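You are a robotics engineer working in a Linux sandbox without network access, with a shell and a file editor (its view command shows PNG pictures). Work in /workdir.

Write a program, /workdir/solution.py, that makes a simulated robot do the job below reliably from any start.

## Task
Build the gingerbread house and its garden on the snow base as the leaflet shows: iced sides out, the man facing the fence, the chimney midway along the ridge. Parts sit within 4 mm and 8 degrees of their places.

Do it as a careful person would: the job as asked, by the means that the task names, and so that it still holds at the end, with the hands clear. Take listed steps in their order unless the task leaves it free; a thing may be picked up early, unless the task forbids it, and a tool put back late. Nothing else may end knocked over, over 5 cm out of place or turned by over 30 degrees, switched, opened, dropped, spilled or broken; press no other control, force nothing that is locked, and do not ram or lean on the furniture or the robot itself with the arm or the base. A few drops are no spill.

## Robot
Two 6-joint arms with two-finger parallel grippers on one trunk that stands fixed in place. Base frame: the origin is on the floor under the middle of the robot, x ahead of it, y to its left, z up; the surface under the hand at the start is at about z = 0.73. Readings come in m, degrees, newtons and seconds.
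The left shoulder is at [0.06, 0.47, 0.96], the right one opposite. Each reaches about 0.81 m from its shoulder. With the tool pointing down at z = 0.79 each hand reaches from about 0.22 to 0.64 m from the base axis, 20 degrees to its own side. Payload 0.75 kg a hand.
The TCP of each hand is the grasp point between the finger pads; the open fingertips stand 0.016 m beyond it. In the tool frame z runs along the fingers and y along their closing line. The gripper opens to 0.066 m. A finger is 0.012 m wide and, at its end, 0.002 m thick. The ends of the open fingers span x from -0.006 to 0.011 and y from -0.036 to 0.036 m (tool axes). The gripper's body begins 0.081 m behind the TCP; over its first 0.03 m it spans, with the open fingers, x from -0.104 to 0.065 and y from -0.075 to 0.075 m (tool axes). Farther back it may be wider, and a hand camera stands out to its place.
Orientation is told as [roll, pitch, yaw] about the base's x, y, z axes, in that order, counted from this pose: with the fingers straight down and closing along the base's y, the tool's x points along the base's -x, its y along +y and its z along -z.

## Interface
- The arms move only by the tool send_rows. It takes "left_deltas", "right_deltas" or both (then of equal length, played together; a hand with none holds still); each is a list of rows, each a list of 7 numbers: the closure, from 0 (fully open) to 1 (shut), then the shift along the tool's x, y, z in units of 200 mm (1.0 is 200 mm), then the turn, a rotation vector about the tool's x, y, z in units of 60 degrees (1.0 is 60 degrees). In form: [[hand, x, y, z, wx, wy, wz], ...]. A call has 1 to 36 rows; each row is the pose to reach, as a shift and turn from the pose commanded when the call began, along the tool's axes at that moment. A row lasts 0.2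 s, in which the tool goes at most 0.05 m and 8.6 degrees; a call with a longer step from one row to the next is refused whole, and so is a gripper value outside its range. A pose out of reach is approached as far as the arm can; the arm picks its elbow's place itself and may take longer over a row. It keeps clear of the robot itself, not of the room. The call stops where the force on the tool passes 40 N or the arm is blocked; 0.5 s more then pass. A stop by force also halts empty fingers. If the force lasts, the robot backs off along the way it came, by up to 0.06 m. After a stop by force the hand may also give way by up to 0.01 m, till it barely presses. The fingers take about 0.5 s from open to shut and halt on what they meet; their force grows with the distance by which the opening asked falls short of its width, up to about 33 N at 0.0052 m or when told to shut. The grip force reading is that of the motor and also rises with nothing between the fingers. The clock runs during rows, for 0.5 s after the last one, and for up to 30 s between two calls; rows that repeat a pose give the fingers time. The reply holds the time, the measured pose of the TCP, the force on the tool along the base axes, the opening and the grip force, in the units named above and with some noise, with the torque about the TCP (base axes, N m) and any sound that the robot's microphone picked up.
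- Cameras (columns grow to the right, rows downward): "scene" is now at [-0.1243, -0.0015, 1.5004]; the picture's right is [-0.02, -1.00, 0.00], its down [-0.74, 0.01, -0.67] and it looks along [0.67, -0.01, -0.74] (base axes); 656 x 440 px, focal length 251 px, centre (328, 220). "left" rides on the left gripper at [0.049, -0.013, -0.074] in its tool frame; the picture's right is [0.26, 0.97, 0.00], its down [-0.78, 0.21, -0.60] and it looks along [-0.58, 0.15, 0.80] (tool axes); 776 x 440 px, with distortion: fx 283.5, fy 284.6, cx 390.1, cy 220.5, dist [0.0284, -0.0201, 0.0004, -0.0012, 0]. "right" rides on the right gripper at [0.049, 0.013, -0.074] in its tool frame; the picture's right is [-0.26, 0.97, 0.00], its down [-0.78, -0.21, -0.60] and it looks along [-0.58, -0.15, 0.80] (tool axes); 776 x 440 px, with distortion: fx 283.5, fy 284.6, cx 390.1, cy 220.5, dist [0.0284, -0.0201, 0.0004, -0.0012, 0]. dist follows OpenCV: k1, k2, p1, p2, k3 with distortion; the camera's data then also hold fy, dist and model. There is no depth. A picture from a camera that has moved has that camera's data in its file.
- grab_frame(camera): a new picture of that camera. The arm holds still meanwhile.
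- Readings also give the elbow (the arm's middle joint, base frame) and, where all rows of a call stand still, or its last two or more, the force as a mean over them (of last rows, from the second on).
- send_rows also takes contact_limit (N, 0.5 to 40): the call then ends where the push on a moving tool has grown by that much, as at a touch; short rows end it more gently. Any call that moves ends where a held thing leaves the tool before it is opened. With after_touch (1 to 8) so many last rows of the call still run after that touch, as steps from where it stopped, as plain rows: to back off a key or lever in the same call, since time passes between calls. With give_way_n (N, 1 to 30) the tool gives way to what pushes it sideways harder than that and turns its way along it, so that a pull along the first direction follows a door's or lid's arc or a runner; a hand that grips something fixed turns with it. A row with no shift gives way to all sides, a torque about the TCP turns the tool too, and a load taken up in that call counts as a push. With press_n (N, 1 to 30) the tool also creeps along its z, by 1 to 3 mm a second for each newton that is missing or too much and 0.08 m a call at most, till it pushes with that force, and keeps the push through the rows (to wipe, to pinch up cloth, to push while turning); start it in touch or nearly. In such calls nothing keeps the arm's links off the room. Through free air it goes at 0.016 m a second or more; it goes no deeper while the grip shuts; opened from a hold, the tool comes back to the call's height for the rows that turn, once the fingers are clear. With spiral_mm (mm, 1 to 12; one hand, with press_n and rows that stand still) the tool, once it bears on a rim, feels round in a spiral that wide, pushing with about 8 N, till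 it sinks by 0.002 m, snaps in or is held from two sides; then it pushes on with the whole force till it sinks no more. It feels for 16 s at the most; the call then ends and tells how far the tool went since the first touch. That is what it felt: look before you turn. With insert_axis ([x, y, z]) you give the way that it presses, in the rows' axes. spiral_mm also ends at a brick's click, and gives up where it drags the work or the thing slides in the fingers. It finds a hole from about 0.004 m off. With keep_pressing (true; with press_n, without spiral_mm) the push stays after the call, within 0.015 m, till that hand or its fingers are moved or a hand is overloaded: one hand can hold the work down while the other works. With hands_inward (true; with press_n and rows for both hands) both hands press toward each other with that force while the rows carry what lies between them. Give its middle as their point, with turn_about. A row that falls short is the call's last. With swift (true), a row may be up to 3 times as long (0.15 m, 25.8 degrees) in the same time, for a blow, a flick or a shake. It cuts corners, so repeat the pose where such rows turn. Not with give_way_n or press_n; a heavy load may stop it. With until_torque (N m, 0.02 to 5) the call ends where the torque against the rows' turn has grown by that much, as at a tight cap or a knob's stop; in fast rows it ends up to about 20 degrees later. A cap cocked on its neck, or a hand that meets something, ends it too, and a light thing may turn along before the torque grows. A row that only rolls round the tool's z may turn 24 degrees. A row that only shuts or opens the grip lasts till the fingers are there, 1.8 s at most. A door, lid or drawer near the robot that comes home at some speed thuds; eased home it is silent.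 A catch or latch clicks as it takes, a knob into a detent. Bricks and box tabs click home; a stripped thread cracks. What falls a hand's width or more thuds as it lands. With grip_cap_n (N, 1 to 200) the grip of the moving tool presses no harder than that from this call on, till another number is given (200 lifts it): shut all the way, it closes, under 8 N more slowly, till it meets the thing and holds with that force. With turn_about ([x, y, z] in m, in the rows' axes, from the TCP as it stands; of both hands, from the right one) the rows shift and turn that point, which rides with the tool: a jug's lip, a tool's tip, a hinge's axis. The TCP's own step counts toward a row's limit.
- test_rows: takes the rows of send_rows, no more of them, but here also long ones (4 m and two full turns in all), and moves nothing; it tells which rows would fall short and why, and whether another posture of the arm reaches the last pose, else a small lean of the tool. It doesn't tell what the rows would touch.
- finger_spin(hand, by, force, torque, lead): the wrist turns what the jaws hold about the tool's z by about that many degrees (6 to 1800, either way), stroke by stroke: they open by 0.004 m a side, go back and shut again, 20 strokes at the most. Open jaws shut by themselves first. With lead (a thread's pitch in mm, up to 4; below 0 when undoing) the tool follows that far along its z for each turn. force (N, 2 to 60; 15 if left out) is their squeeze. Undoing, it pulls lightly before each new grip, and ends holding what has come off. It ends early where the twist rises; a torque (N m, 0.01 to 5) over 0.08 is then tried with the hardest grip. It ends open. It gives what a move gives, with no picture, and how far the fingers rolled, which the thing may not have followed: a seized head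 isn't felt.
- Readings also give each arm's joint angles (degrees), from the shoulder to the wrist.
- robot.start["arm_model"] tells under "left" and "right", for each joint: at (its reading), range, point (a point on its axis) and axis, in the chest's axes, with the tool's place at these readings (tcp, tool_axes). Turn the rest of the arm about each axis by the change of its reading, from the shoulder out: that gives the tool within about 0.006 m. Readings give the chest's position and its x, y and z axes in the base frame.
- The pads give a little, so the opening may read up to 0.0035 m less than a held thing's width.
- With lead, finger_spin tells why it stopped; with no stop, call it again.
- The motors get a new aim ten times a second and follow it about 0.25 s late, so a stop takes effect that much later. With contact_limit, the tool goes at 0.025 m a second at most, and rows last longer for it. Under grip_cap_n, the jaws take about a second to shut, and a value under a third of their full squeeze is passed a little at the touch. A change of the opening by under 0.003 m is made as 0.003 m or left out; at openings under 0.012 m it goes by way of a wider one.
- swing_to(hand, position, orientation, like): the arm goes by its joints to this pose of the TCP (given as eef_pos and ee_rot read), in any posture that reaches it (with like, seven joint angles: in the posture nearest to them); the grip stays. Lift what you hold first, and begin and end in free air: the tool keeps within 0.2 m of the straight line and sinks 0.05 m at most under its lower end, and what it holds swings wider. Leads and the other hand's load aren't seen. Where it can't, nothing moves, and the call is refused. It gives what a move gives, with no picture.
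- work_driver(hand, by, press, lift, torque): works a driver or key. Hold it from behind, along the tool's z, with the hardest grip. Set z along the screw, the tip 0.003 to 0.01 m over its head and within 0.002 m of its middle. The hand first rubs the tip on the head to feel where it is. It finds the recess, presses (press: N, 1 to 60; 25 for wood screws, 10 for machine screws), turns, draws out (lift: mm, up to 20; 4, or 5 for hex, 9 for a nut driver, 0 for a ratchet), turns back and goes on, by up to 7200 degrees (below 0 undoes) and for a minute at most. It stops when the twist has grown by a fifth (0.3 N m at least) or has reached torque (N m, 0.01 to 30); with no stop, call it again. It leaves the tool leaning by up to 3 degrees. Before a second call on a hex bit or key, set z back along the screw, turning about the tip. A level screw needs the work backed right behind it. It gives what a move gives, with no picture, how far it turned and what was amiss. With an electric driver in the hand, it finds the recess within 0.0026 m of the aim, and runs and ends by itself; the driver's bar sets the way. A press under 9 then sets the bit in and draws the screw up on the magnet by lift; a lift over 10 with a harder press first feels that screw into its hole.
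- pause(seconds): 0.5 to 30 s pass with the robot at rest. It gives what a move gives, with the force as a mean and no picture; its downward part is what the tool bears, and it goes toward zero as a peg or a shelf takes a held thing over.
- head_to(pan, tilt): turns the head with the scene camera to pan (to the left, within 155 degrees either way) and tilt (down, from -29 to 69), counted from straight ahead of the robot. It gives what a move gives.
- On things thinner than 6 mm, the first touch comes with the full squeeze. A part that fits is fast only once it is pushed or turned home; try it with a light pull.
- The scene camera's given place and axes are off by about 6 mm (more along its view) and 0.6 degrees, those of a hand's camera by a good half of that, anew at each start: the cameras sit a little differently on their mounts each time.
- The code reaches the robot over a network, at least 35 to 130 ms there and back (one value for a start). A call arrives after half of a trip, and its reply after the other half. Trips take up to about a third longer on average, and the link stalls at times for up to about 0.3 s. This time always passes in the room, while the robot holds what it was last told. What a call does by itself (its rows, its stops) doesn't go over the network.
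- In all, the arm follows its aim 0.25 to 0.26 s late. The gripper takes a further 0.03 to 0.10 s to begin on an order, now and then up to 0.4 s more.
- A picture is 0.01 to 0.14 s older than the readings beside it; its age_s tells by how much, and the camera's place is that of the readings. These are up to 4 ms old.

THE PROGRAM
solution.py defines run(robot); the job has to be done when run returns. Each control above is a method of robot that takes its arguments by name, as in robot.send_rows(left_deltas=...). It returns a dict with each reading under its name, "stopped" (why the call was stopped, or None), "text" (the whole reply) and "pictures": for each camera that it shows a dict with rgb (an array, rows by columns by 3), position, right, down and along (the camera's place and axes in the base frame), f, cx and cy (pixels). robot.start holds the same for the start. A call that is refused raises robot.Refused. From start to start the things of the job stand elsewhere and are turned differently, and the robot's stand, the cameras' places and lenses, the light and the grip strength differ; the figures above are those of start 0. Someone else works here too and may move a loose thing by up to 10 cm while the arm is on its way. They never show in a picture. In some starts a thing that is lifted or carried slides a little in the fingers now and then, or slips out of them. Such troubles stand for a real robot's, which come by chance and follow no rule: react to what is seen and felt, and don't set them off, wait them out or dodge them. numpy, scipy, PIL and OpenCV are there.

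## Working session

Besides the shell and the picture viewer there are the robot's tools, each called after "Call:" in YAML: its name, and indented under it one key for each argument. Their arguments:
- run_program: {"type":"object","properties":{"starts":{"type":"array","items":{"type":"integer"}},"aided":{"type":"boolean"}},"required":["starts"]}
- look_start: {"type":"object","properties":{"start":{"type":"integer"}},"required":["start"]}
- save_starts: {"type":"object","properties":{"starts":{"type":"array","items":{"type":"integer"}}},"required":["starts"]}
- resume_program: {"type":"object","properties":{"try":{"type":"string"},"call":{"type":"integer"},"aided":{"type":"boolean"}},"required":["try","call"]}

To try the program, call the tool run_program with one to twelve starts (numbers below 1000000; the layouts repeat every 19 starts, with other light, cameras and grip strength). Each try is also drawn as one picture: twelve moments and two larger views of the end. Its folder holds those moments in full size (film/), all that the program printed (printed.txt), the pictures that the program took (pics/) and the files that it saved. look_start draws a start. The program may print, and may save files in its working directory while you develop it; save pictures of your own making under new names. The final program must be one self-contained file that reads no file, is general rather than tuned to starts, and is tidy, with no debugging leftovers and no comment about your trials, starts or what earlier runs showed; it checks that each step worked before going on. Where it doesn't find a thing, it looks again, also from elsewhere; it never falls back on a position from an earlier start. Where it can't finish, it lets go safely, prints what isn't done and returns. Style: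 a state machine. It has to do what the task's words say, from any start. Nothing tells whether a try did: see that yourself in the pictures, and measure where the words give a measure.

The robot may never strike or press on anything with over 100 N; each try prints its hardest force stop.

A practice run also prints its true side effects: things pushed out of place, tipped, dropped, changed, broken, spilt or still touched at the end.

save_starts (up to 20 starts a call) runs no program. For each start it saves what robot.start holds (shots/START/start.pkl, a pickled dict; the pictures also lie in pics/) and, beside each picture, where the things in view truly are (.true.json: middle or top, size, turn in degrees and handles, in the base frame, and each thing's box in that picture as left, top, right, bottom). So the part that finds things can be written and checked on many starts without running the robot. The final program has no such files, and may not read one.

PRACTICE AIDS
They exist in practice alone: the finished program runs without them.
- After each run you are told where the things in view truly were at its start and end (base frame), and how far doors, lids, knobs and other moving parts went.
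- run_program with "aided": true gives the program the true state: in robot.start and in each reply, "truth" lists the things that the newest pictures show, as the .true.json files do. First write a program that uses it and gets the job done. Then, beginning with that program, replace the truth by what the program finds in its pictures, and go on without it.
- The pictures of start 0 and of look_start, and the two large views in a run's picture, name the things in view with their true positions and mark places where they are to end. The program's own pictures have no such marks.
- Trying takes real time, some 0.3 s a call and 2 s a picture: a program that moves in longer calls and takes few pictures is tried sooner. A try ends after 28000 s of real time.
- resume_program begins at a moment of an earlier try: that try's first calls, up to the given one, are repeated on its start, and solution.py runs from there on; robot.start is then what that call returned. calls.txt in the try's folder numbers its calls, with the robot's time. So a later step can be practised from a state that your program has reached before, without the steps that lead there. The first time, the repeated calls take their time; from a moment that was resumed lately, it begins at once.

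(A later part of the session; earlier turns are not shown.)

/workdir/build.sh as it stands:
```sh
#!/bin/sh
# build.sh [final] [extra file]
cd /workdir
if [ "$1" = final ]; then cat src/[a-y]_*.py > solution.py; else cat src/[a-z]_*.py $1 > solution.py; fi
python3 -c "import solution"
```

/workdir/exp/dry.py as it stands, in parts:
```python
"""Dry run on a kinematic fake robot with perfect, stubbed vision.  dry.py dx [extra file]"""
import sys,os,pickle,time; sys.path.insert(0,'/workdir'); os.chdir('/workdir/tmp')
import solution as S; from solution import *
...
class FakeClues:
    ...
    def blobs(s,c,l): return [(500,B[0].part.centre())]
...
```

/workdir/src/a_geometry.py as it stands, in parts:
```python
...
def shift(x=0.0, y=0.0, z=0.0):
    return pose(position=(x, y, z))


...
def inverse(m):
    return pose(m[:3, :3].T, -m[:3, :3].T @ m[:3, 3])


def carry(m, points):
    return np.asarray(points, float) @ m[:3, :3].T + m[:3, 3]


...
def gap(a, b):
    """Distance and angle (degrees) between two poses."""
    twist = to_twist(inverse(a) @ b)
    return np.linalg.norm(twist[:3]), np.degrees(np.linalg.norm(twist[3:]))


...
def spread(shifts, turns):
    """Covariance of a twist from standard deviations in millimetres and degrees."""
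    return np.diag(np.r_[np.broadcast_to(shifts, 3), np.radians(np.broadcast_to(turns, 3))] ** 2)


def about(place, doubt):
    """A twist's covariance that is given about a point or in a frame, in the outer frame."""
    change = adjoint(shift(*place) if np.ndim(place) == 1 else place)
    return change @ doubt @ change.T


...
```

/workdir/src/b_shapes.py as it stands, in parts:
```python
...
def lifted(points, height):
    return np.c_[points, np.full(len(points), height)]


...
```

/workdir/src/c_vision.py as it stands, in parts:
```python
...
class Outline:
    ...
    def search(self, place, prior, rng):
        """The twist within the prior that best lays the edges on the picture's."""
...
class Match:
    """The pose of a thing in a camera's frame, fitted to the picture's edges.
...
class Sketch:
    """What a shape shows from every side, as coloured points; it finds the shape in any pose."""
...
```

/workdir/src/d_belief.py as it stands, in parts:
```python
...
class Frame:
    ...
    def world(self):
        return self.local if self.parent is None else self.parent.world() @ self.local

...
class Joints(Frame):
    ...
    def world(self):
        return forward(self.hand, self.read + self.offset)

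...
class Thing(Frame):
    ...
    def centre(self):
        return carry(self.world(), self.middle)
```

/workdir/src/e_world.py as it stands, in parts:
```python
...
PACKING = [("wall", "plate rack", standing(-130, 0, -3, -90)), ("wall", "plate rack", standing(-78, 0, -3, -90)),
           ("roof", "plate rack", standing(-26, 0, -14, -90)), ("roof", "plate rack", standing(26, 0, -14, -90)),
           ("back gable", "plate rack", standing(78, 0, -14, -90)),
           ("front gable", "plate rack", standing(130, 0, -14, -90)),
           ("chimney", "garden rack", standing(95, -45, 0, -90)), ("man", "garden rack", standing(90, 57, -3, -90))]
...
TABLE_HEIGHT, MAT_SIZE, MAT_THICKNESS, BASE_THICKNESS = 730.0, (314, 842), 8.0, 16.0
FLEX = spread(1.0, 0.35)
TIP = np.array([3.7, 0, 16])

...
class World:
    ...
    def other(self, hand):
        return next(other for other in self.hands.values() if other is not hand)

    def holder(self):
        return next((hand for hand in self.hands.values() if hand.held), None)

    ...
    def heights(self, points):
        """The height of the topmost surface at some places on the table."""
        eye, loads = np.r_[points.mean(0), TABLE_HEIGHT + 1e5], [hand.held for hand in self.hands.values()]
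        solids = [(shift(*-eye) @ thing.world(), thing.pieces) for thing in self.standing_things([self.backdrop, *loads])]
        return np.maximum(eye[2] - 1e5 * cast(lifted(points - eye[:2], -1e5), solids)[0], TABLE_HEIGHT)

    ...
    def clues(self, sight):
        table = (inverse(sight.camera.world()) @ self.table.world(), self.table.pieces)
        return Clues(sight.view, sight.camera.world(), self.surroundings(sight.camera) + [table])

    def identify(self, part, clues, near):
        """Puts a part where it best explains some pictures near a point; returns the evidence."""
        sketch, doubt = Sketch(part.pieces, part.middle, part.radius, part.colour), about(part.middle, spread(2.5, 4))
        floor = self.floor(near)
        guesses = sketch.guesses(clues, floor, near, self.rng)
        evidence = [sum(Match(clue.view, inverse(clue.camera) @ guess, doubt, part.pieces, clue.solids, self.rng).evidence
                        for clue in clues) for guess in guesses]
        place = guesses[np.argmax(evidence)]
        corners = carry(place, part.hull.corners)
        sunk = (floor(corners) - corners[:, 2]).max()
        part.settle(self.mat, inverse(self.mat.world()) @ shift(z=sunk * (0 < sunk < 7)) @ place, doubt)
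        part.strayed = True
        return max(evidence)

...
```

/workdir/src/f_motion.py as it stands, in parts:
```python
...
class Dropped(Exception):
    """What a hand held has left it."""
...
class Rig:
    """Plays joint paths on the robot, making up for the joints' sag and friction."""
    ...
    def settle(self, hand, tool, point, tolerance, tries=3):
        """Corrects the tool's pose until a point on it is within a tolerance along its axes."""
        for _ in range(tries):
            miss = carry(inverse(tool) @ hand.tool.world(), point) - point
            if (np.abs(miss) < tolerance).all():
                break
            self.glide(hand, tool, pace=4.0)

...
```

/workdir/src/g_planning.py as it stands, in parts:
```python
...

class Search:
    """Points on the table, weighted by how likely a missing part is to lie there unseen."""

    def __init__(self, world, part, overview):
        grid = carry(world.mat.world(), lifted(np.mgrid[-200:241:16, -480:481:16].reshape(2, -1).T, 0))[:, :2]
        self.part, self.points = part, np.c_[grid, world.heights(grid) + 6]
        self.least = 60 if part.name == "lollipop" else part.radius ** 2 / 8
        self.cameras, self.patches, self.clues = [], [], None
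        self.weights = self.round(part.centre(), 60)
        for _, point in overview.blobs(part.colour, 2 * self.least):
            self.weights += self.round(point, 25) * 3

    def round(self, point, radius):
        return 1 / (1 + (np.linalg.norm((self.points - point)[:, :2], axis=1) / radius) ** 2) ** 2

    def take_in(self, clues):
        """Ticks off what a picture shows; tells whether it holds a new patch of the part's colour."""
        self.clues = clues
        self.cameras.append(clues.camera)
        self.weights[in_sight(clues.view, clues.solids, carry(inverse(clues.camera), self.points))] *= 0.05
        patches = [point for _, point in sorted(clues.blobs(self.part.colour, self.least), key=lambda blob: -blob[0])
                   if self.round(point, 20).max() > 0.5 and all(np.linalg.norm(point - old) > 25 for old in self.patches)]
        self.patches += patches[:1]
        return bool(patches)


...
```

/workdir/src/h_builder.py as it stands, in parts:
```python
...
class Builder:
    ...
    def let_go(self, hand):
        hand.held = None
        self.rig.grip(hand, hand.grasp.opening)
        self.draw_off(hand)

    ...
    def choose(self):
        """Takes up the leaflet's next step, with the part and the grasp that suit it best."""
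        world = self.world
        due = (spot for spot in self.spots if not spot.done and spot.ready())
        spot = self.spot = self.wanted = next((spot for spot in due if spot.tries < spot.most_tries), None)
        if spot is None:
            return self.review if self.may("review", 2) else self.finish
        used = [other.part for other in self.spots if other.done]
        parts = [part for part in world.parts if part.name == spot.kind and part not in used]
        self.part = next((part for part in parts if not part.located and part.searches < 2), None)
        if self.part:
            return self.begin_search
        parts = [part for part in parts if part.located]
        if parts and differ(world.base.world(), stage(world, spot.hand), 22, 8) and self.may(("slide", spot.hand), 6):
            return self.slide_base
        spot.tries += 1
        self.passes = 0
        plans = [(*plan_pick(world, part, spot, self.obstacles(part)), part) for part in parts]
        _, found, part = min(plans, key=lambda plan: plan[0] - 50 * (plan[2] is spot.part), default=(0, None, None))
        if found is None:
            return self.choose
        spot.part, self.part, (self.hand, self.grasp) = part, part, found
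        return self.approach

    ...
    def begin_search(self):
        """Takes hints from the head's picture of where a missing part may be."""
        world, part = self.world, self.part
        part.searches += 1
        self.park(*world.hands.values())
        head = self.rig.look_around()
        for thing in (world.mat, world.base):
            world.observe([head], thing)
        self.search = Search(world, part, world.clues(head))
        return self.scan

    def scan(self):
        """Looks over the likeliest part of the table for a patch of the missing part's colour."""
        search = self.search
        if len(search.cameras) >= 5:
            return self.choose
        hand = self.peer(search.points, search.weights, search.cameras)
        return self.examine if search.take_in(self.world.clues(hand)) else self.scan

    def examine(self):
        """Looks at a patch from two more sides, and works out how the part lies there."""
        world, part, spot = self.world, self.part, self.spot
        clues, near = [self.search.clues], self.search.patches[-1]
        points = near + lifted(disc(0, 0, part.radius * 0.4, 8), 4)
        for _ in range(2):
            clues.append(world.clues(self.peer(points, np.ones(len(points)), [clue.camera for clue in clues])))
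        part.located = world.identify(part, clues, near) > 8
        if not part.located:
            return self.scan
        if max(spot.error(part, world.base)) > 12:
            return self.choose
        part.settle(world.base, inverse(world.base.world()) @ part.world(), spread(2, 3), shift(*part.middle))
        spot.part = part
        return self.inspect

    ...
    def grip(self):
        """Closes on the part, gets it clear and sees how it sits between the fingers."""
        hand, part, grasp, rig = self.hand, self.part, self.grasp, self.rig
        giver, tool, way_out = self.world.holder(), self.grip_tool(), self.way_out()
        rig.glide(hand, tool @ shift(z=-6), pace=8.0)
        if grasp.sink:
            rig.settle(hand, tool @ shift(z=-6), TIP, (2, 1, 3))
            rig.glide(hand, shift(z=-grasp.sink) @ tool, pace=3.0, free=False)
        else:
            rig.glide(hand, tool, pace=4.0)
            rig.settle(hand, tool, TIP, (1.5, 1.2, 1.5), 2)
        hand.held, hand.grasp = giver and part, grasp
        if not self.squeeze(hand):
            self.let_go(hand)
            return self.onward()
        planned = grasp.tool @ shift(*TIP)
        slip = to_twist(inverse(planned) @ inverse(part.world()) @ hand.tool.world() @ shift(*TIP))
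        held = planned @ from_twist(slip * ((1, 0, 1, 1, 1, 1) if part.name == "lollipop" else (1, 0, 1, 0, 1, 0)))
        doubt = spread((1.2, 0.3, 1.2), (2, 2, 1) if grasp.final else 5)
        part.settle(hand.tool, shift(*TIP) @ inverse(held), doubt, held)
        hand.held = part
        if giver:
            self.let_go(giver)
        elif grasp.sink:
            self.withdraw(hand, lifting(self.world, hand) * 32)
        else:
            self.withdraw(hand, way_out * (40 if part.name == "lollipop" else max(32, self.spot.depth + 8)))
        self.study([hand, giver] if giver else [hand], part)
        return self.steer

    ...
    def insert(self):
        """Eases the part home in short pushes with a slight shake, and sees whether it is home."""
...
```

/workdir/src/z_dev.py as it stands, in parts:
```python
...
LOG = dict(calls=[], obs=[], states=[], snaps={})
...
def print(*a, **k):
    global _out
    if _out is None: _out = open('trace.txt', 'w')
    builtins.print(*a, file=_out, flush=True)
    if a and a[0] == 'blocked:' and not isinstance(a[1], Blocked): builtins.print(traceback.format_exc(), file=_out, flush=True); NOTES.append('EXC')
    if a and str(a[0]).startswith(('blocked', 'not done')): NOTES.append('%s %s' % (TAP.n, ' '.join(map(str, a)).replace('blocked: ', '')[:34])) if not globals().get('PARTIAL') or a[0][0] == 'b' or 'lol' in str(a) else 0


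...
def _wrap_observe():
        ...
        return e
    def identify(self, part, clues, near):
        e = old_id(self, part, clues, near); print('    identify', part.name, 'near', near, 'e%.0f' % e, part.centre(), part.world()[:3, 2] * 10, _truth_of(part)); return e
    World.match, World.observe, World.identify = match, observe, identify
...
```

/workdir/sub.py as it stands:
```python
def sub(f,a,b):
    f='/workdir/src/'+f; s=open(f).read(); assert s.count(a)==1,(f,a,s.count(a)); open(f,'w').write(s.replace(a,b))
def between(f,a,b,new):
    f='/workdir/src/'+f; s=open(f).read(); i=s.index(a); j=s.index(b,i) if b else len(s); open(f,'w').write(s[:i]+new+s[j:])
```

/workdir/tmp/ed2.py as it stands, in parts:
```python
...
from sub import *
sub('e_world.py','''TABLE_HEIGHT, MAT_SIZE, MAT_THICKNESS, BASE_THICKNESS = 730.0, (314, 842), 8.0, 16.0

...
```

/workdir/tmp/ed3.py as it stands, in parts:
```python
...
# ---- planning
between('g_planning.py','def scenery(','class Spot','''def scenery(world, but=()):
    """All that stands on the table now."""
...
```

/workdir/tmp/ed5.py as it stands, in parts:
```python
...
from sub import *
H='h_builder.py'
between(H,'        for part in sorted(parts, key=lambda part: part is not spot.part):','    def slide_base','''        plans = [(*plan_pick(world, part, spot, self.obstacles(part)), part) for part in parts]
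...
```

```bash
cd /workdir && cat > tmp/e.py <<'EOF'
import sys; sys.path.insert(0, '/workdir')
from sub import sub, between
f='e_world.py'
between(f, '    def identify(self', '        place = guesses[np.argmax', '''    def fit(self, part, clues, place):
        """The evidence in some pictures for a part's being roughly at a place."""
        doubt = about(part.middle, ROUGHLY)
        return sum(Match(clue.view, inverse(clue.camera) @ place, doubt, part.pieces, clue.solids, self.rng).evidence
                   for clue in clues)

    def identify(self, part, clues, near, berths):
        """Puts a part where it best explains some pictures, near a point or in a berth; returns the evidence."""
        sketch, floor = Sketch(part.pieces, part.middle, part.radius, part.colour), self.floor(near)
        guesses = berths + sketch.guesses(clues, floor, near, self.rng)
        evidence = [self.fit(part, clues, guess) for guess in guesses]
''')
sub(f, '''        part.settle(self.mat, inverse(self.mat.world()) @ shift(z=sunk * (0 < sunk < 7)) @ place, doubt)
''', '''        place = shift(z=sunk * (0 < sunk < 7)) @ place
        part.settle(self.mat, inverse(self.mat.world()) @ place, about(part.middle, ROUGHLY))
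''')
sub(f, '''FLEX = spread(1.0, 0.35)
''', '''FLEX, ROUGHLY = spread(1.0, 0.35), spread(2.5, 4)
''')
f='g_planning.py'
between(f, 'class Search:', '    def round(self', '''class Search:
    """Points on the table, weighted by how likely a missing part is to lie there unseen.

    Its berths are the free slots and seats, in the racks and on the base, that it may have fallen into.
    """

    def __init__(self, world, part, spots, overview, cameras):
        grid = carry(world.mat.world(), lifted(np.mgrid[-200:241:16, -480:481:16].reshape(2, -1).T, 0))[:, :2]
        self.world, self.part, self.points = world, part, np.c_[grid, world.heights(grid) + 6]
        self.least = 60 if part.name == "lollipop" else part.radius ** 2 / 8
        self.cameras, self.patches, self.clues = cameras, [], None
        self.weights = self.round(part.centre(), 60)
        for _, point in overview.blobs(part.colour, 2 * self.least):
            self.weights += self.round(point, 25) * 3
        berths = [world.racks[rack].world() @ local for kind, rack, local in PACKING if kind == part.name]
        berths += [world.base.world() @ spot.local for spot in spots if spot.kind == part.name]
        twins = [other.world() for other in world.parts if other.located and other.name == part.name]
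        self.berths = [berth for berth in berths if all(gap(berth, twin)[0] > 30 for twin in twins)]

''')
between(f, '        patches = [point for _, point in sorted', '        self.patches +=', '''        blobs = sorted(clues.blobs(self.part.colour, self.least), key=lambda blob: -blob[0])
        patches = [point for _, point in blobs] + [carry(berth, self.part.middle) for berth in self.berths
                                                   if self.world.fit(self.part, [clues], berth) > 5]
        patches = [point for point in patches if self.round(point, 20).max() > 0.5
                   and all(np.linalg.norm(point - old) > 25 for old in self.patches)]
''')
f='h_builder.py'
sub(f, '''        part.searches += 1
        self.park''', '''        cameras = self.search.cameras if part.searches else []
        part.searches += 1
        self.park''')
sub(f, 'Search(world, part, world.clues(head))', 'Search(world, part, self.spots, world.clues(head), cameras)')
sub(f, 'if len(search.cameras) >= 5:', 'if len(search.cameras) >= 5 * self.part.searches:')
sub(f, 'part.searches < 2', 'part.searches < 3')
sub(f, 'world.identify(part, clues, near) > 8', 'world.identify(part, clues, near, self.search.berths) > 8')
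sub(f, '''        self.let_go(hand)
        return self.choose

    def back_off''', '''        self.let_go(hand)
        return self.begin_search

    def back_off''')
sub('z_dev.py', '''def identify(self, part, clues, near):
        e = old_id(self, part, clues, near);''', '''def identify(self, part, clues, near, berths):
        e = old_id(self, part, clues, near, berths); print('    berths', [round(self.fit(part, clues, b)) for b in berths]);''')
EOF
python3 tmp/e.py
cat > exp/x_drop.py <<'EOF'

MAX_CALLS = 1500
PARTIAL = True
def dev_setup(b):
    rng = np.random.default_rng(int(sum(abs(v) for v in TAP.start['left_joint angles']) * 10) + globals().get('SEED', 0))
    for s in b.spots:
        if s.kind == 'lollipop': s.tries = s.most_tries
    plan = {s.name: (str(rng.choice(['grip', 'bring', 'align'], p=[.2, .65, .15])), rng.random())
            for s in b.spots if s.kind != 'lollipop' and rng.random() < 0.4}
    print('PLAN', plan)
    old_play = Rig.play
    def play(self, paths, free=True, shakes=None):
        hand = b.world.holder()
        if hand in paths and plan.get(b.wanted.name, (0,))[0] == LOG['states'][-1][0]:
            state, share = plan.pop(b.wanted.name); path = paths[hand]
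            old_play(self, {hand: path if state == 'grip' else path[:max(1, round(share * len(path)))]}, free)
            part, hand.held = hand.held, None
            print('FAKE drop', b.wanted.name, state, round(share, 2), part.centre())
            self.grip(hand, hand.opening + 6); self.grip(hand, hand.opening)
            raise Dropped()
        return old_play(self, paths, free, shakes)
    Rig.play = play
EOF
./build.sh && python3 exp/dry.py 0 -117 1 | tail -2; ./build.sh exp/x_drop.py
```

```text
NOTES EXC; 419 identify() takes 4 positional argu; EXC; 429 identify() takes 4 positional argu; EXC; 440 identify() takes 4 positional argu; EXC; 450 identify() takes 4 positional argu; EXC; 461 identify() takes 4 positional argu; EXC; 471 identify() takes 4 positional argu; 535 not done: right lollipop; 535 not done: left lollipop
OFF [] calls 536 t 750.3999999999999 real 25 cpu 26
```

```bash
cd /workdir && grep -n "identify" exp/dry.py | cut -c1-200; sed -i 's/def identify(\(\w*\), *part, *clues, *near)/def identify(\1, part, clues, near, berths)/' exp/dry.py; ./build.sh && python3 exp/dry.py 0 -117 1 | tail -2; ./build.sh exp/x_drop.py
```

```text
51:def identify(w,part,clues,near):
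57:World.identify=identify
NOTES 469 hand lolli
OFF [] calls 571 t 753.0999999999995 real 32 cpu 35
```

Call:
run_program:
  starts: [99,100,101,103,105,106,107,110,111,114]
  aided: true

```text
start 99: the program ran to its end; ended at 2126 s after 962 calls; force stops 0; side effects: house wall on the floor; house back on the floor; picture: runs/047_start99/film.png
truly, at the start (base frame, m): snow base middle [0.471, 0.028, 0.746], turned -131.0 degrees; gingerbread side wall middle [0.407, 0.335, 0.776], turned -90.0 degrees; gingerbread side wall middle [0.459, 0.335, 0.776], turned -90.0 degrees; gingerbread front gable middle [0.667, 0.335, 0.797], turned -90.0 degrees; gingerbread back gable middle [0.615, 0.335, 0.797], turned -90.0 degrees; gingerbread roof panel middle [0.511, 0.335, 0.784], turned -90.0 degrees; gingerbread roof panel middle [0.563, 0.335, 0.784], turned -90.0 degrees; gingerbread chimney middle [0.617, -0.325, 0.773], turned -90.0 degrees; forked tree half middle [0.482, -0.235, 0.771], turned -90.0 degrees; pointed tree half middle [0.547, -0.235, 0.774], turned -90.0 degrees; forked tree half middle [0.482, -0.325, 0.771], turned -90.0 degrees; pointed tree half middle [0.547, -0.325, 0.774], turned -90.0 degrees; gingerbread fence middle [0.417, -0.231, 0.76], turned -90.0 degrees; gingerbread fence middle [0.417, -0.329, 0.76], turned -90.0 degrees; gingerbread man middle [0.612, -0.223, 0.771], turned -90.0 degrees; red lollipop middle [0.679, -0.315, 0.772], turned -90.0 degrees
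truly, at the end (base frame, m): snow base middle [0.449, 0.006, 0.746], turned -36.0 degrees; gingerbread side wall middle [0.3, 0.128, 0.062], turned 41.0 degrees; gingerbread side wall middle [0.433, 0.061, 0.782], turned -126.0 degrees; gingerbread front gable middle [0.451, 0.502, 0.738], turned -67.0 degrees; gingerbread back gable middle [0.243, 0.147, 0.031], turned -64.0 degrees; gingerbread roof panel middle [0.517, 0.335, 0.784], turned -90.0 degrees; gingerbread roof panel middle [0.36, 0.279, 0.747], turned -88.0 degrees; gingerbread chimney middle [0.617, -0.325, 0.773], turned -90.0 degrees; forked tree half middle [0.343, 0.035, 0.776], turned -36.0 degrees; pointed tree half middle [0.342, 0.035, 0.79], turned -126.0 degrees; forked tree half middle [0.507, -0.085, 0.776], turned -36.0 degrees; pointed tree half middle [0.507, -0.085, 0.79], turned 54.0 degrees; gingerbread fence middle [0.437, -0.103, 0.765], turned -36.0 degrees; gingerbread fence middle [0.347, -0.037, 0.765], turned -37.0 degrees; gingerbread man middle [0.389, -0.015, 0.777], turned -37.0 degrees; red lollipop middle [0.679, -0.315, 0.772], turned -90.0 degrees
NOTES 56 thud; 57 note wall; 146 hand back ; 161 hand back ; 186 note back ; 279 no view of the place; 297 set_ front; 354 thud; 385 hand wall; 399 hand wall; 489 hand wall; 504 hand wall; 551 set_ wall; 677 note forke; 765 note point; 785 hand point; 799 hand point; 855 note man; 961 not done: right lollipop; 961 not done: left lollipop
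OFF [] calls 962 t 2126.2 real 3001 cpu 484

start 100: the program ran to its end; ended at 1292 s after 712 calls; force stops 0; side effects: none; picture: runs/047_start100/film.png
truly, at the start (base frame, m): snow base middle [0.412, -0.055, 0.746], turned 6.0 degrees; gingerbread side wall middle [0.357, 0.335, 0.776], turned -90.0 degrees; gingerbread side wall middle [0.409, 0.335, 0.776], turned -90.0 degrees; gingerbread front gable middle [0.617, 0.335, 0.797], turned -90.0 degrees; gingerbread back gable middle [0.565, 0.335, 0.797], turned -90.0 degrees; gingerbread roof panel middle [0.461, 0.335, 0.784], turned -90.0 degrees; gingerbread roof panel middle [0.513, 0.335, 0.784], turned -90.0 degrees; gingerbread chimney middle [0.567, -0.325, 0.773], turned -90.0 degrees; forked tree half middle [0.432, -0.235, 0.771], turned -90.0 degrees; pointed tree half middle [0.497, -0.235, 0.774], turned -90.0 degrees; forked tree half middle [0.432, -0.325, 0.771], turned -90.0 degrees; pointed tree half middle [0.497, -0.325, 0.774], turned -90.0 degrees; gingerbread fence middle [0.367, -0.231, 0.76], turned -90.0 degrees; gingerbread fence middle [0.367, -0.329, 0.76], turned -90.0 degrees; gingerbread man middle [0.562, -0.223, 0.771], turned -90.0 degrees; red lollipop middle [0.629, -0.315, 0.772], turned -90.0 degrees
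truly, at the end (base frame, m): snow base middle [0.43, -0.004, 0.746], turned -42.0 degrees; gingerbread side wall middle [0.486, -0.008, 0.782], turned 48.0 degrees; gingerbread side wall middle [0.419, 0.053, 0.782], turned -132.0 degrees; gingerbread front gable middle [0.426, -0.007, 0.813], turned -42.0 degrees; gingerbread back gable middle [0.479, 0.053, 0.813], turned 138.0 degrees; gingerbread roof panel middle [0.426, 0.048, 0.841], turned -132.0 degrees; gingerbread roof panel middle [0.479, -0.001, 0.841], turned 48.0 degrees; gingerbread chimney middle [0.454, 0.024, 0.89], turned -42.0 degrees; forked tree half middle [0.327, 0.034, 0.776], turned 138.0 degrees; pointed tree half middle [0.327, 0.035, 0.79], turned -132.0 degrees; forked tree half middle [0.479, -0.102, 0.776], turned -42.0 degrees; pointed tree half middle [0.48, -0.102, 0.79], turned -132.0 degrees; gingerbread fence middle [0.407, -0.111, 0.765], turned -42.0 degrees; gingerbread fence middle [0.325, -0.037, 0.765], turned 138.0 degrees; gingerbread man middle [0.368, -0.019, 0.777], turned -42.0 degrees; red lollipop middle [0.63, -0.317, 0.772], turned -90.0 degrees
NOTES 88 note wall; 155 note front; 184 hand front; 199 hand front; 290 thud; 291 note roof; 311 hand roof; 325 hand roof; 413 note chimn; 608 note fence; 711 not done: right lollipop; 711 not done: left lollipop
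OFF [] calls 712 t 1291.9 real 1871 cpu 214

start 101: the program ran to its end; ended at 1404 s after 813 calls; force stops 0; side effects: none; picture: runs/047_start101/film.png
truly, at the start (base frame, m): snow base middle [0.371, 0.117, 0.746], turned -88.0 degrees; gingerbread side wall middle [0.357, 0.335, 0.776], turned -90.0 degrees; gingerbread side wall middle [0.409, 0.335, 0.776], turned -90.0 degrees; gingerbread front gable middle [0.617, 0.335, 0.797], turned -90.0 degrees; gingerbread back gable middle [0.565, 0.335, 0.797], turned -90.0 degrees; gingerbread roof panel middle [0.461, 0.335, 0.784], turned -90.0 degrees; gingerbread roof panel middle [0.513, 0.335, 0.784], turned -90.0 degrees; gingerbread chimney middle [0.567, -0.325, 0.773], turned -90.0 degrees; forked tree half middle [0.432, -0.235, 0.771], turned -90.0 degrees; pointed tree half middle [0.497, -0.235, 0.774], turned -90.0 degrees; forked tree half middle [0.432, -0.325, 0.771], turned -90.0 degrees; pointed tree half middle [0.497, -0.325, 0.774], turned -90.0 degrees; gingerbread fence middle [0.367, -0.231, 0.76], turned -90.0 degrees; gingerbread fence middle [0.367, -0.329, 0.76], turned -90.0 degrees; gingerbread man middle [0.562, -0.223, 0.771], turned -90.0 degrees; red lollipop middle [0.629, -0.315, 0.772], turned -90.0 degrees
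truly, at the end (base frame, m): snow base middle [0.434, -0.005, 0.746], turned -40.0 degrees; gingerbread side wall middle [0.49, -0.008, 0.782], turned 50.0 degrees; gingerbread side wall middle [0.421, 0.05, 0.782], turned -130.0 degrees; gingerbread front gable middle [0.429, -0.009, 0.813], turned -40.0 degrees; gingerbread back gable middle [0.481, 0.052, 0.813], turned 140.0 degrees; gingerbread roof panel middle [0.428, 0.045, 0.841], turned -130.0 degrees; gingerbread roof panel middle [0.482, -0.003, 0.841], turned 50.0 degrees; gingerbread chimney middle [0.455, 0.021, 0.89], turned -40.0 degrees; forked tree half middle [0.33, 0.031, 0.776], turned 140.0 degrees; pointed tree half middle [0.33, 0.032, 0.79], turned -130.0 degrees; forked tree half middle [0.486, -0.102, 0.776], turned -40.0 degrees; pointed tree half middle [0.486, -0.102, 0.79], turned 50.0 degrees; gingerbread fence middle [0.329, -0.041, 0.765], turned -40.0 degrees; gingerbread fence middle [0.414, -0.114, 0.765], turned -41.0 degrees; gingerbread man middle [0.372, -0.022, 0.777], turned -40.0 degrees; red lollipop middle [0.634, -0.321, 0.772], turned -91.0 degrees
NOTES 4 surv None; 280 pres roof; 366 note forke; 396 hand forke; 410 hand forke; 588 thud; 589 note man; 610 note man; 630 hand man; 630 set_ man; 654 hand man; 668 hand man; 753 note fence; 812 not done: right lollipop; 812 not done: left lollipop
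OFF [] calls 813 t 1403.8 real 2116 cpu 229

start 103: the program ran to its end; ended at 2100 s after 1151 calls; force stops 0; side effects: none; picture: runs/047_start103/film.png
truly, at the start (base frame, m): snow base middle [0.489, 0.014, 0.746], turned -22.0 degrees; gingerbread side wall middle [0.357, 0.335, 0.776], turned -90.0 degrees; gingerbread side wall middle [0.409, 0.335, 0.776], turned -90.0 degrees; gingerbread front gable middle [0.617, 0.335, 0.797], turned -90.0 degrees; gingerbread back gable middle [0.565, 0.335, 0.797], turned -90.0 degrees; gingerbread roof panel middle [0.461, 0.335, 0.784], turned -90.0 degrees; gingerbread roof panel middle [0.513, 0.335, 0.784], turned -90.0 degrees; gingerbread chimney middle [0.567, -0.325, 0.773], turned -90.0 degrees; forked tree half middle [0.432, -0.235, 0.771], turned -90.0 degrees; pointed tree half middle [0.497, -0.235, 0.774], turned -90.0 degrees; forked tree half middle [0.432, -0.325, 0.771], turned -90.0 degrees; pointed tree half middle [0.497, -0.325, 0.774], turned -90.0 degrees; gingerbread fence middle [0.367, -0.231, 0.76], turned -90.0 degrees; gingerbread fence middle [0.367, -0.329, 0.76], turned -90.0 degrees; gingerbread man middle [0.562, -0.223, 0.771], turned -90.0 degrees; red lollipop middle [0.629, -0.315, 0.772], turned -90.0 degrees
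truly, at the end (base frame, m): snow base middle [0.443, 0.006, 0.746], turned -41.0 degrees; gingerbread side wall middle [0.432, 0.062, 0.782], turned -132.0 degrees; gingerbread side wall middle [0.499, 0.002, 0.782], turned 49.0 degrees; gingerbread front gable middle [0.439, 0.003, 0.813], turned -41.0 degrees; gingerbread back gable middle [0.492, 0.062, 0.813], turned 139.0 degrees; gingerbread roof panel middle [0.493, 0.009, 0.841], turned 48.0 degrees; gingerbread roof panel middle [0.438, 0.057, 0.841], turned -132.0 degrees; gingerbread chimney middle [0.466, 0.033, 0.89], turned -42.0 degrees; forked tree half middle [0.493, -0.092, 0.776], turned -41.0 degrees; pointed tree half middle [0.34, 0.044, 0.79], turned -132.0 degrees; forked tree half middle [0.34, 0.044, 0.776], turned -41.0 degrees; pointed tree half middle [0.544, -0.097, 0.755], turned -168.0 degrees; gingerbread fence middle [0.31, -0.234, 0.738], turned -90.0 degrees; gingerbread fence middle [0.339, -0.028, 0.765], turned 139.0 degrees; gingerbread man middle [0.382, -0.009, 0.777], turned -41.0 degrees; red lollipop middle [0.63, -0.317, 0.772], turned -90.0 degrees
NOTES 83 note wall; 214 note roof; 235 hand roof; 256 hand roof; 271 hand roof; 351 set_ roof; 385 hand roof; 439 thud; 440 note roof; 465 hand roof; 480 hand roof; 607 set_ roof; 630 hand roof; 644 hand roof; 668 hand roof; 683 hand roof; 733 pres roof; 920 note point; 933 out of reach; 983 note fence; 1039 note fence; 1150 not done: right lollipop; 1150 not done: left lollipop
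OFF [] calls 1151 t 2099.8 real 2946 cpu 423

start 105: the program ran to its end; ended at 1007 s after 605 calls; force stops 0; side effects: none; picture: runs/047_start105/film.png
truly, at the start (base frame, m): snow base middle [0.434, 0.023, 0.746], turned -25.0 degrees; gingerbread side wall middle [0.357, 0.335, 0.776], turned -90.0 degrees; gingerbread side wall middle [0.409, 0.335, 0.776], turned -90.0 degrees; gingerbread front gable middle [0.617, 0.335, 0.797], turned -90.0 degrees; gingerbread back gable middle [0.565, 0.335, 0.797], turned -90.0 degrees; gingerbread roof panel middle [0.461, 0.335, 0.784], turned -90.0 degrees; gingerbread roof panel middle [0.513, 0.335, 0.784], turned -90.0 degrees; gingerbread chimney middle [0.567, -0.325, 0.773], turned -90.0 degrees; forked tree half middle [0.432, -0.235, 0.771], turned -90.0 degrees; pointed tree half middle [0.497, -0.235, 0.774], turned -90.0 degrees; forked tree half middle [0.432, -0.325, 0.771], turned -90.0 degrees; pointed tree half middle [0.497, -0.325, 0.774], turned -90.0 degrees; gingerbread fence middle [0.367, -0.231, 0.76], turned -90.0 degrees; gingerbread fence middle [0.367, -0.329, 0.76], turned -90.0 degrees; gingerbread man middle [0.562, -0.223, 0.771], turned -90.0 degrees; red lollipop middle [0.629, -0.315, 0.772], turned -90.0 degrees
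truly, at the end (base frame, m): snow base middle [0.44, 0.002, 0.746], turned -41.0 degrees; gingerbread side wall middle [0.497, -0.001, 0.782], turned 49.0 degrees; gingerbread side wall middle [0.43, 0.059, 0.782], turned -131.0 degrees; gingerbread front gable middle [0.437, -0.001, 0.813], turned -41.0 degrees; gingerbread back gable middle [0.49, 0.059, 0.813], turned 139.0 degrees; gingerbread roof panel middle [0.436, 0.054, 0.841], turned -131.0 degrees; gingerbread roof panel middle [0.49, 0.005, 0.841], turned 49.0 degrees; gingerbread chimney middle [0.464, 0.03, 0.89], turned -41.0 degrees; forked tree half middle [0.338, 0.039, 0.776], turned 139.0 degrees; pointed tree half middle [0.339, 0.039, 0.79], turned 49.0 degrees; forked tree half middle [0.49, -0.096, 0.776], turned -41.0 degrees; pointed tree half middle [0.49, -0.096, 0.79], turned 48.0 degrees; gingerbread fence middle [0.42, -0.106, 0.765], turned -41.0 degrees; gingerbread fence middle [0.335, -0.032, 0.765], turned -41.0 degrees; gingerbread man middle [0.379, -0.013, 0.777], turned -42.0 degrees; red lollipop middle [0.63, -0.317, 0.772], turned -90.0 degrees
NOTES 367 note point; 421 note point; 506 note fence; 604 not done: right lollipop; 604 not done: left lollipop
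OFF [] calls 605 t 1006.9 real 1575 cpu 161

start 106: the program ran to its end; ended at 1357 s after 714 calls; force stops 0; side effects: none; picture: runs/047_start106/film.png
truly, at the start (base frame, m): snow base middle [0.449, 0.089, 0.746], turned -38.0 degrees; gingerbread side wall middle [0.357, 0.335, 0.776], turned -90.0 degrees; gingerbread side wall middle [0.409, 0.335, 0.776], turned -90.0 degrees; gingerbread front gable middle [0.617, 0.335, 0.797], turned -90.0 degrees; gingerbread back gable middle [0.565, 0.335, 0.797], turned -90.0 degrees; gingerbread roof panel middle [0.461, 0.335, 0.784], turned -90.0 degrees; gingerbread roof panel middle [0.513, 0.335, 0.784], turned -90.0 degrees; gingerbread chimney middle [0.567, -0.325, 0.773], turned -90.0 degrees; forked tree half middle [0.432, -0.235, 0.771], turned -90.0 degrees; pointed tree half middle [0.497, -0.235, 0.774], turned -90.0 degrees; forked tree half middle [0.432, -0.325, 0.771], turned -90.0 degrees; pointed tree half middle [0.497, -0.325, 0.774], turned -90.0 degrees; gingerbread fence middle [0.367, -0.231, 0.76], turned -90.0 degrees; gingerbread fence middle [0.367, -0.329, 0.76], turned -90.0 degrees; gingerbread man middle [0.562, -0.223, 0.771], turned -90.0 degrees; red lollipop middle [0.597, -0.216, 0.754], turned 4.0 degrees
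truly, at the end (base frame, m): snow base middle [0.44, 0.001, 0.746], turned -41.0 degrees; gingerbread side wall middle [0.497, -0.002, 0.782], turned 50.0 degrees; gingerbread side wall middle [0.429, 0.056, 0.782], turned -130.0 degrees; gingerbread front gable middle [0.437, -0.003, 0.813], turned -41.0 degrees; gingerbread back gable middle [0.489, 0.058, 0.813], turned 139.0 degrees; gingerbread roof panel middle [0.491, 0.004, 0.841], turned 49.0 degrees; gingerbread roof panel middle [0.436, 0.051, 0.841], turned -131.0 degrees; gingerbread chimney middle [0.463, 0.027, 0.89], turned -41.0 degrees; forked tree half middle [0.336, 0.037, 0.776], turned -41.0 degrees; pointed tree half middle [0.337, 0.037, 0.79], turned -132.0 degrees; forked tree half middle [0.492, -0.096, 0.776], turned 139.0 degrees; pointed tree half middle [0.493, -0.095, 0.79], turned -132.0 degrees; gingerbread fence middle [0.421, -0.108, 0.765], turned -41.0 degrees; gingerbread fence middle [0.336, -0.035, 0.765], turned -41.0 degrees; gingerbread man middle [0.379, -0.015, 0.777], turned -41.0 degrees; red lollipop middle [0.621, -0.233, 0.754], turned 9.0 degrees
NOTES 163 note front; 262 note roof; 340 surv chimn; 376 note chimn; 436 note forke; 465 note forke; 487 hand forke; 502 hand forke; 586 note point; 713 not done: right lollipop; 713 not done: left lollipop
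OFF [] calls 714 t 1356.9 real 1957 cpu 251

start 107: the program ran to its end; ended at 706 s after 406 calls; force stops 0; side effects: none; picture: runs/047_start107/film.png
truly, at the start (base frame, m): snow base middle [0.444, 0.048, 0.746], turned -80.0 degrees; gingerbread side wall middle [0.357, 0.335, 0.776], turned -90.0 degrees; gingerbread side wall middle [0.409, 0.335, 0.776], turned -90.0 degrees; gingerbread front gable middle [0.617, 0.335, 0.797], turned -90.0 degrees; gingerbread back gable middle [0.565, 0.335, 0.797], turned -90.0 degrees; gingerbread roof panel middle [0.461, 0.335, 0.784], turned -90.0 degrees; gingerbread roof panel middle [0.513, 0.335, 0.784], turned -90.0 degrees; gingerbread chimney middle [0.567, -0.325, 0.773], turned -90.0 degrees; forked tree half middle [0.432, -0.235, 0.771], turned -90.0 degrees; pointed tree half middle [0.497, -0.235, 0.774], turned -90.0 degrees; forked tree half middle [0.432, -0.325, 0.771], turned -90.0 degrees; pointed tree half middle [0.497, -0.325, 0.774], turned -90.0 degrees; gingerbread fence middle [0.367, -0.231, 0.76], turned -90.0 degrees; gingerbread fence middle [0.367, -0.329, 0.76], turned -90.0 degrees; gingerbread man middle [0.562, -0.223, 0.771], turned -90.0 degrees; red lollipop middle [0.629, -0.315, 0.772], turned -90.0 degrees
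truly, at the end (base frame, m): snow base middle [0.429, 0.002, 0.746], turned -41.0 degrees; gingerbread side wall middle [0.418, 0.059, 0.782], turned -131.0 degrees; gingerbread side wall middle [0.391, 0.334, 0.755], turned -93.0 degrees; gingerbread front gable middle [0.617, 0.335, 0.797], turned -90.0 degrees; gingerbread back gable middle [0.565, 0.335, 0.797], turned -90.0 degrees; gingerbread roof panel middle [0.467, 0.335, 0.784], turned -90.0 degrees; gingerbread roof panel middle [0.513, 0.335, 0.784], turned -90.0 degrees; gingerbread chimney middle [0.567, -0.325, 0.773], turned -90.0 degrees; forked tree half middle [0.326, 0.038, 0.776], turned -41.0 degrees; pointed tree half middle [0.479, -0.094, 0.79], turned -131.0 degrees; forked tree half middle [0.479, -0.095, 0.776], turned 139.0 degrees; pointed tree half middle [0.327, 0.039, 0.79], turned -131.0 degrees; gingerbread fence middle [0.325, -0.033, 0.765], turned 139.0 degrees; gingerbread fence middle [0.409, -0.106, 0.765], turned -41.0 degrees; gingerbread man middle [0.368, -0.014, 0.777], turned -41.0 degrees; red lollipop middle [0.629, -0.315, 0.772], turned -90.0 degrees
NOTES 54 thud; 55 note wall; 118 note wall; 169 note forke; 318 note fence; 405 not done: right lollipop; 405 not done: left lollipop
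OFF [] calls 406 t 706.1 real 1030 cpu 119

start 110: the program ran to its end; ended at 1393 s after 822 calls; force stops 0; side effects: none; picture: runs/047_start110/film.png
truly, at the start (base frame, m): snow base middle [0.401, 0.109, 0.746], turned -90.0 degrees; gingerbread side wall middle [0.257, 0.335, 0.776], turned -90.0 degrees; gingerbread side wall middle [0.309, 0.335, 0.776], turned -90.0 degrees; gingerbread front gable middle [0.517, 0.335, 0.797], turned -90.0 degrees; gingerbread back gable middle [0.465, 0.335, 0.797], turned -90.0 degrees; gingerbread roof panel middle [0.361, 0.335, 0.784], turned -90.0 degrees; gingerbread roof panel middle [0.413, 0.335, 0.784], turned -90.0 degrees; gingerbread chimney middle [0.467, -0.325, 0.773], turned -90.0 degrees; forked tree half middle [0.332, -0.235, 0.771], turned -90.0 degrees; pointed tree half middle [0.397, -0.235, 0.774], turned -90.0 degrees; forked tree half middle [0.332, -0.325, 0.771], turned -90.0 degrees; pointed tree half middle [0.397, -0.325, 0.774], turned -90.0 degrees; gingerbread fence middle [0.267, -0.231, 0.76], turned -90.0 degrees; gingerbread fence middle [0.267, -0.329, 0.76], turned -90.0 degrees; gingerbread man middle [0.462, -0.223, 0.771], turned -90.0 degrees; red lollipop middle [0.514, -0.342, 0.749], turned 13.0 degrees
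truly, at the end (base frame, m): snow base middle [0.438, 0.001, 0.746], turned -41.0 degrees; gingerbread side wall middle [0.495, -0.003, 0.782], turned 49.0 degrees; gingerbread side wall middle [0.427, 0.057, 0.782], turned -131.0 degrees; gingerbread front gable middle [0.435, -0.003, 0.813], turned -41.0 degrees; gingerbread back gable middle [0.487, 0.058, 0.813], turned 139.0 degrees; gingerbread roof panel middle [0.488, 0.004, 0.841], turned 49.0 degrees; gingerbread roof panel middle [0.433, 0.051, 0.841], turned -131.0 degrees; gingerbread chimney middle [0.461, 0.028, 0.89], turned 139.0 degrees; forked tree half middle [0.488, -0.097, 0.776], turned 138.0 degrees; pointed tree half middle [0.487, -0.098, 0.79], turned -131.0 degrees; forked tree half middle [0.335, 0.039, 0.776], turned -41.0 degrees; pointed tree half middle [0.334, 0.04, 0.79], turned -131.0 degrees; gingerbread fence middle [0.333, -0.034, 0.765], turned -41.0 degrees; gingerbread fence middle [0.418, -0.107, 0.765], turned -41.0 degrees; gingerbread man middle [0.377, -0.015, 0.777], turned -42.0 degrees; red lollipop middle [0.515, -0.344, 0.749], turned 13.0 degrees
NOTES 95 note wall; 218 note roof; 237 hand roof; 408 note forke; 428 hand forke; 442 hand forke; 457 hand forke; 472 hand forke; 487 hand forke; 503 hand forke; 737 note fence; 800 note fence; 821 not done: right lollipop; 821 not done: left lollipop
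OFF [] calls 822 t 1393.0 real 2135 cpu 240

start 111: the program ran to its end; ended at 2775 s after 1503 calls; force stops 1, the hardest at 112 N; side effects: house roof is still touched; house roof is still touched; picture: runs/047_start111/film.png
truly, at the start (base frame, m): snow base middle [0.419, 0.002, 0.746], turned -128.0 degrees; gingerbread side wall middle [0.356, 0.334, 0.776], turned -90.0 degrees; gingerbread side wall middle [0.408, 0.334, 0.776], turned -90.0 degrees; gingerbread front gable middle [0.616, 0.335, 0.797], turned -90.0 degrees; gingerbread back gable middle [0.564, 0.335, 0.797], turned -90.0 degrees; gingerbread roof panel middle [0.46, 0.334, 0.784], turned -90.0 degrees; gingerbread roof panel middle [0.512, 0.335, 0.784], turned -90.0 degrees; gingerbread chimney middle [0.569, -0.325, 0.773], turned -90.0 degrees; forked tree half middle [0.433, -0.236, 0.771], turned -90.0 degrees; pointed tree half middle [0.498, -0.236, 0.774], turned -90.0 degrees; forked tree half middle [0.434, -0.326, 0.771], turned -90.0 degrees; pointed tree half middle [0.499, -0.326, 0.774], turned -90.0 degrees; gingerbread fence middle [0.368, -0.232, 0.76], turned -90.0 degrees; gingerbread fence middle [0.369, -0.33, 0.76], turned -90.0 degrees; gingerbread man middle [0.563, -0.223, 0.771], turned -90.0 degrees; red lollipop middle [0.649, -0.311, 0.759], turned 86.0 degrees
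truly, at the end (base frame, m): snow base middle [0.425, 0.08, 0.746], turned -85.0 degrees; gingerbread side wall middle [0.465, 0.036, 0.782], turned 5.0 degrees; gingerbread side wall middle [0.457, 0.125, 0.783], turned -175.0 degrees; gingerbread front gable middle [0.422, 0.075, 0.813], turned -85.0 degrees; gingerbread back gable middle [0.501, 0.083, 0.815], turned 95.0 degrees; gingerbread roof panel middle [0.467, 0.041, 0.84], turned 5.0 degrees; gingerbread roof panel middle [0.457, 0.123, 0.853], turned -176.0 degrees; gingerbread chimney middle [0.355, -0.31, 0.746], turned 2.0 degrees; forked tree half middle [0.361, 0.087, 0.763], turned -147.0 degrees; pointed tree half middle [0.384, 0.046, 0.758], turned -174.0 degrees; forked tree half middle [0.396, -0.025, 0.776], turned 95.0 degrees; pointed tree half middle [0.397, -0.025, 0.79], turned 6.0 degrees; gingerbread fence middle [0.494, -0.171, 0.741], turned 2.0 degrees; gingerbread fence middle [0.301, -0.087, 0.733], turned 30.0 degrees; gingerbread man middle [0.389, 0.023, 0.764], turned 151.0 degrees; red lollipop middle [0.673, 0.025, 0.749], turned -115.0 degrees
NOTES 87 note wall; 114 note back ; 211 note roof; 230 hand roof; 244 hand roof; 268 hand roof; 283 hand roof; 363 note chimn; 460 thud; 461 note forke; 481 hand forke; 495 hand forke; 690 note fence; 707 thud; 707 stopped in row 1 (right hand): the; 742 hand chimn; 757 hand chimn; 763 hand chimn; 786 set_ chimn; 880 hand roof; 991 surv None; 1031 surv None; 1073 surv chimn; 1112 hand chimn; 1127 hand chimn; 1150 set_ chimn; 1259 surv roof; 1298 hand roof; 1319 hand roof; 1409 hand roof; 1424 hand roof; 1502 not done: right lollipop; 1502 not done: left lollipop
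OFF ['back gable', 'front gabl', 'left roof ', 'right roof'] calls 1503 t 2772.8 real 4156 cpu 480

start 114: the program ran to its end; ended at 1317 s after 719 calls; force stops 0; side effects: none; picture: runs/047_start114/film.png
truly, at the start (base frame, m): snow base middle [0.443, 0.009, 0.746], turned 50.0 degrees; gingerbread side wall middle [0.357, 0.335, 0.776], turned -90.0 degrees; gingerbread side wall middle [0.409, 0.335, 0.776], turned -90.0 degrees; gingerbread front gable middle [0.617, 0.335, 0.797], turned -90.0 degrees; gingerbread back gable middle [0.565, 0.335, 0.797], turned -90.0 degrees; gingerbread roof panel middle [0.461, 0.335, 0.784], turned -90.0 degrees; gingerbread roof panel middle [0.513, 0.335, 0.784], turned -90.0 degrees; gingerbread chimney middle [0.567, -0.325, 0.773], turned -89.0 degrees; forked tree half middle [0.432, -0.235, 0.771], turned -90.0 degrees; pointed tree half middle [0.497, -0.235, 0.774], turned -90.0 degrees; forked tree half middle [0.432, -0.325, 0.771], turned -90.0 degrees; pointed tree half middle [0.497, -0.325, 0.774], turned -90.0 degrees; gingerbread fence middle [0.367, -0.231, 0.76], turned -90.0 degrees; gingerbread fence middle [0.367, -0.329, 0.76], turned -90.0 degrees; gingerbread man middle [0.562, -0.223, 0.771], turned -90.0 degrees; red lollipop middle [0.603, -0.312, 0.754], turned -153.0 degrees
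truly, at the end (base frame, m): snow base middle [0.435, -0.003, 0.746], turned -42.0 degrees; gingerbread side wall middle [0.492, -0.007, 0.782], turned 48.0 degrees; gingerbread side wall middle [0.425, 0.053, 0.782], turned -132.0 degrees; gingerbread front gable middle [0.431, -0.007, 0.813], turned -42.0 degrees; gingerbread back gable middle [0.485, 0.053, 0.813], turned 138.0 degrees; gingerbread roof panel middle [0.432, 0.048, 0.841], turned -132.0 degrees; gingerbread roof panel middle [0.484, -0.002, 0.841], turned 48.0 degrees; gingerbread chimney middle [0.696, -0.145, 0.746], turned 146.0 degrees; forked tree half middle [0.333, 0.034, 0.776], turned 139.0 degrees; pointed tree half middle [0.485, -0.099, 0.79], turned -131.0 degrees; forked tree half middle [0.485, -0.1, 0.776], turned 138.0 degrees; pointed tree half middle [0.333, 0.035, 0.79], turned 49.0 degrees; gingerbread fence middle [0.33, -0.037, 0.765], turned 138.0 degrees; gingerbread fence middle [0.413, -0.111, 0.765], turned -42.0 degrees; gingerbread man middle [0.374, -0.019, 0.777], turned -40.0 degrees; red lollipop middle [0.604, -0.315, 0.754], turned -153.0 degrees
NOTES 141 note back ; 165 note front; 298 note chimn; 319 note forke; 378 note forke; 474 note point; 531 thud; 532 note man; 562 hand man; 610 note fence; 672 note fence; 718 not done: right lollipop; 718 not done: left lollipop
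OFF [] calls 719 t 1316.7 real 1868 cpu 217
```

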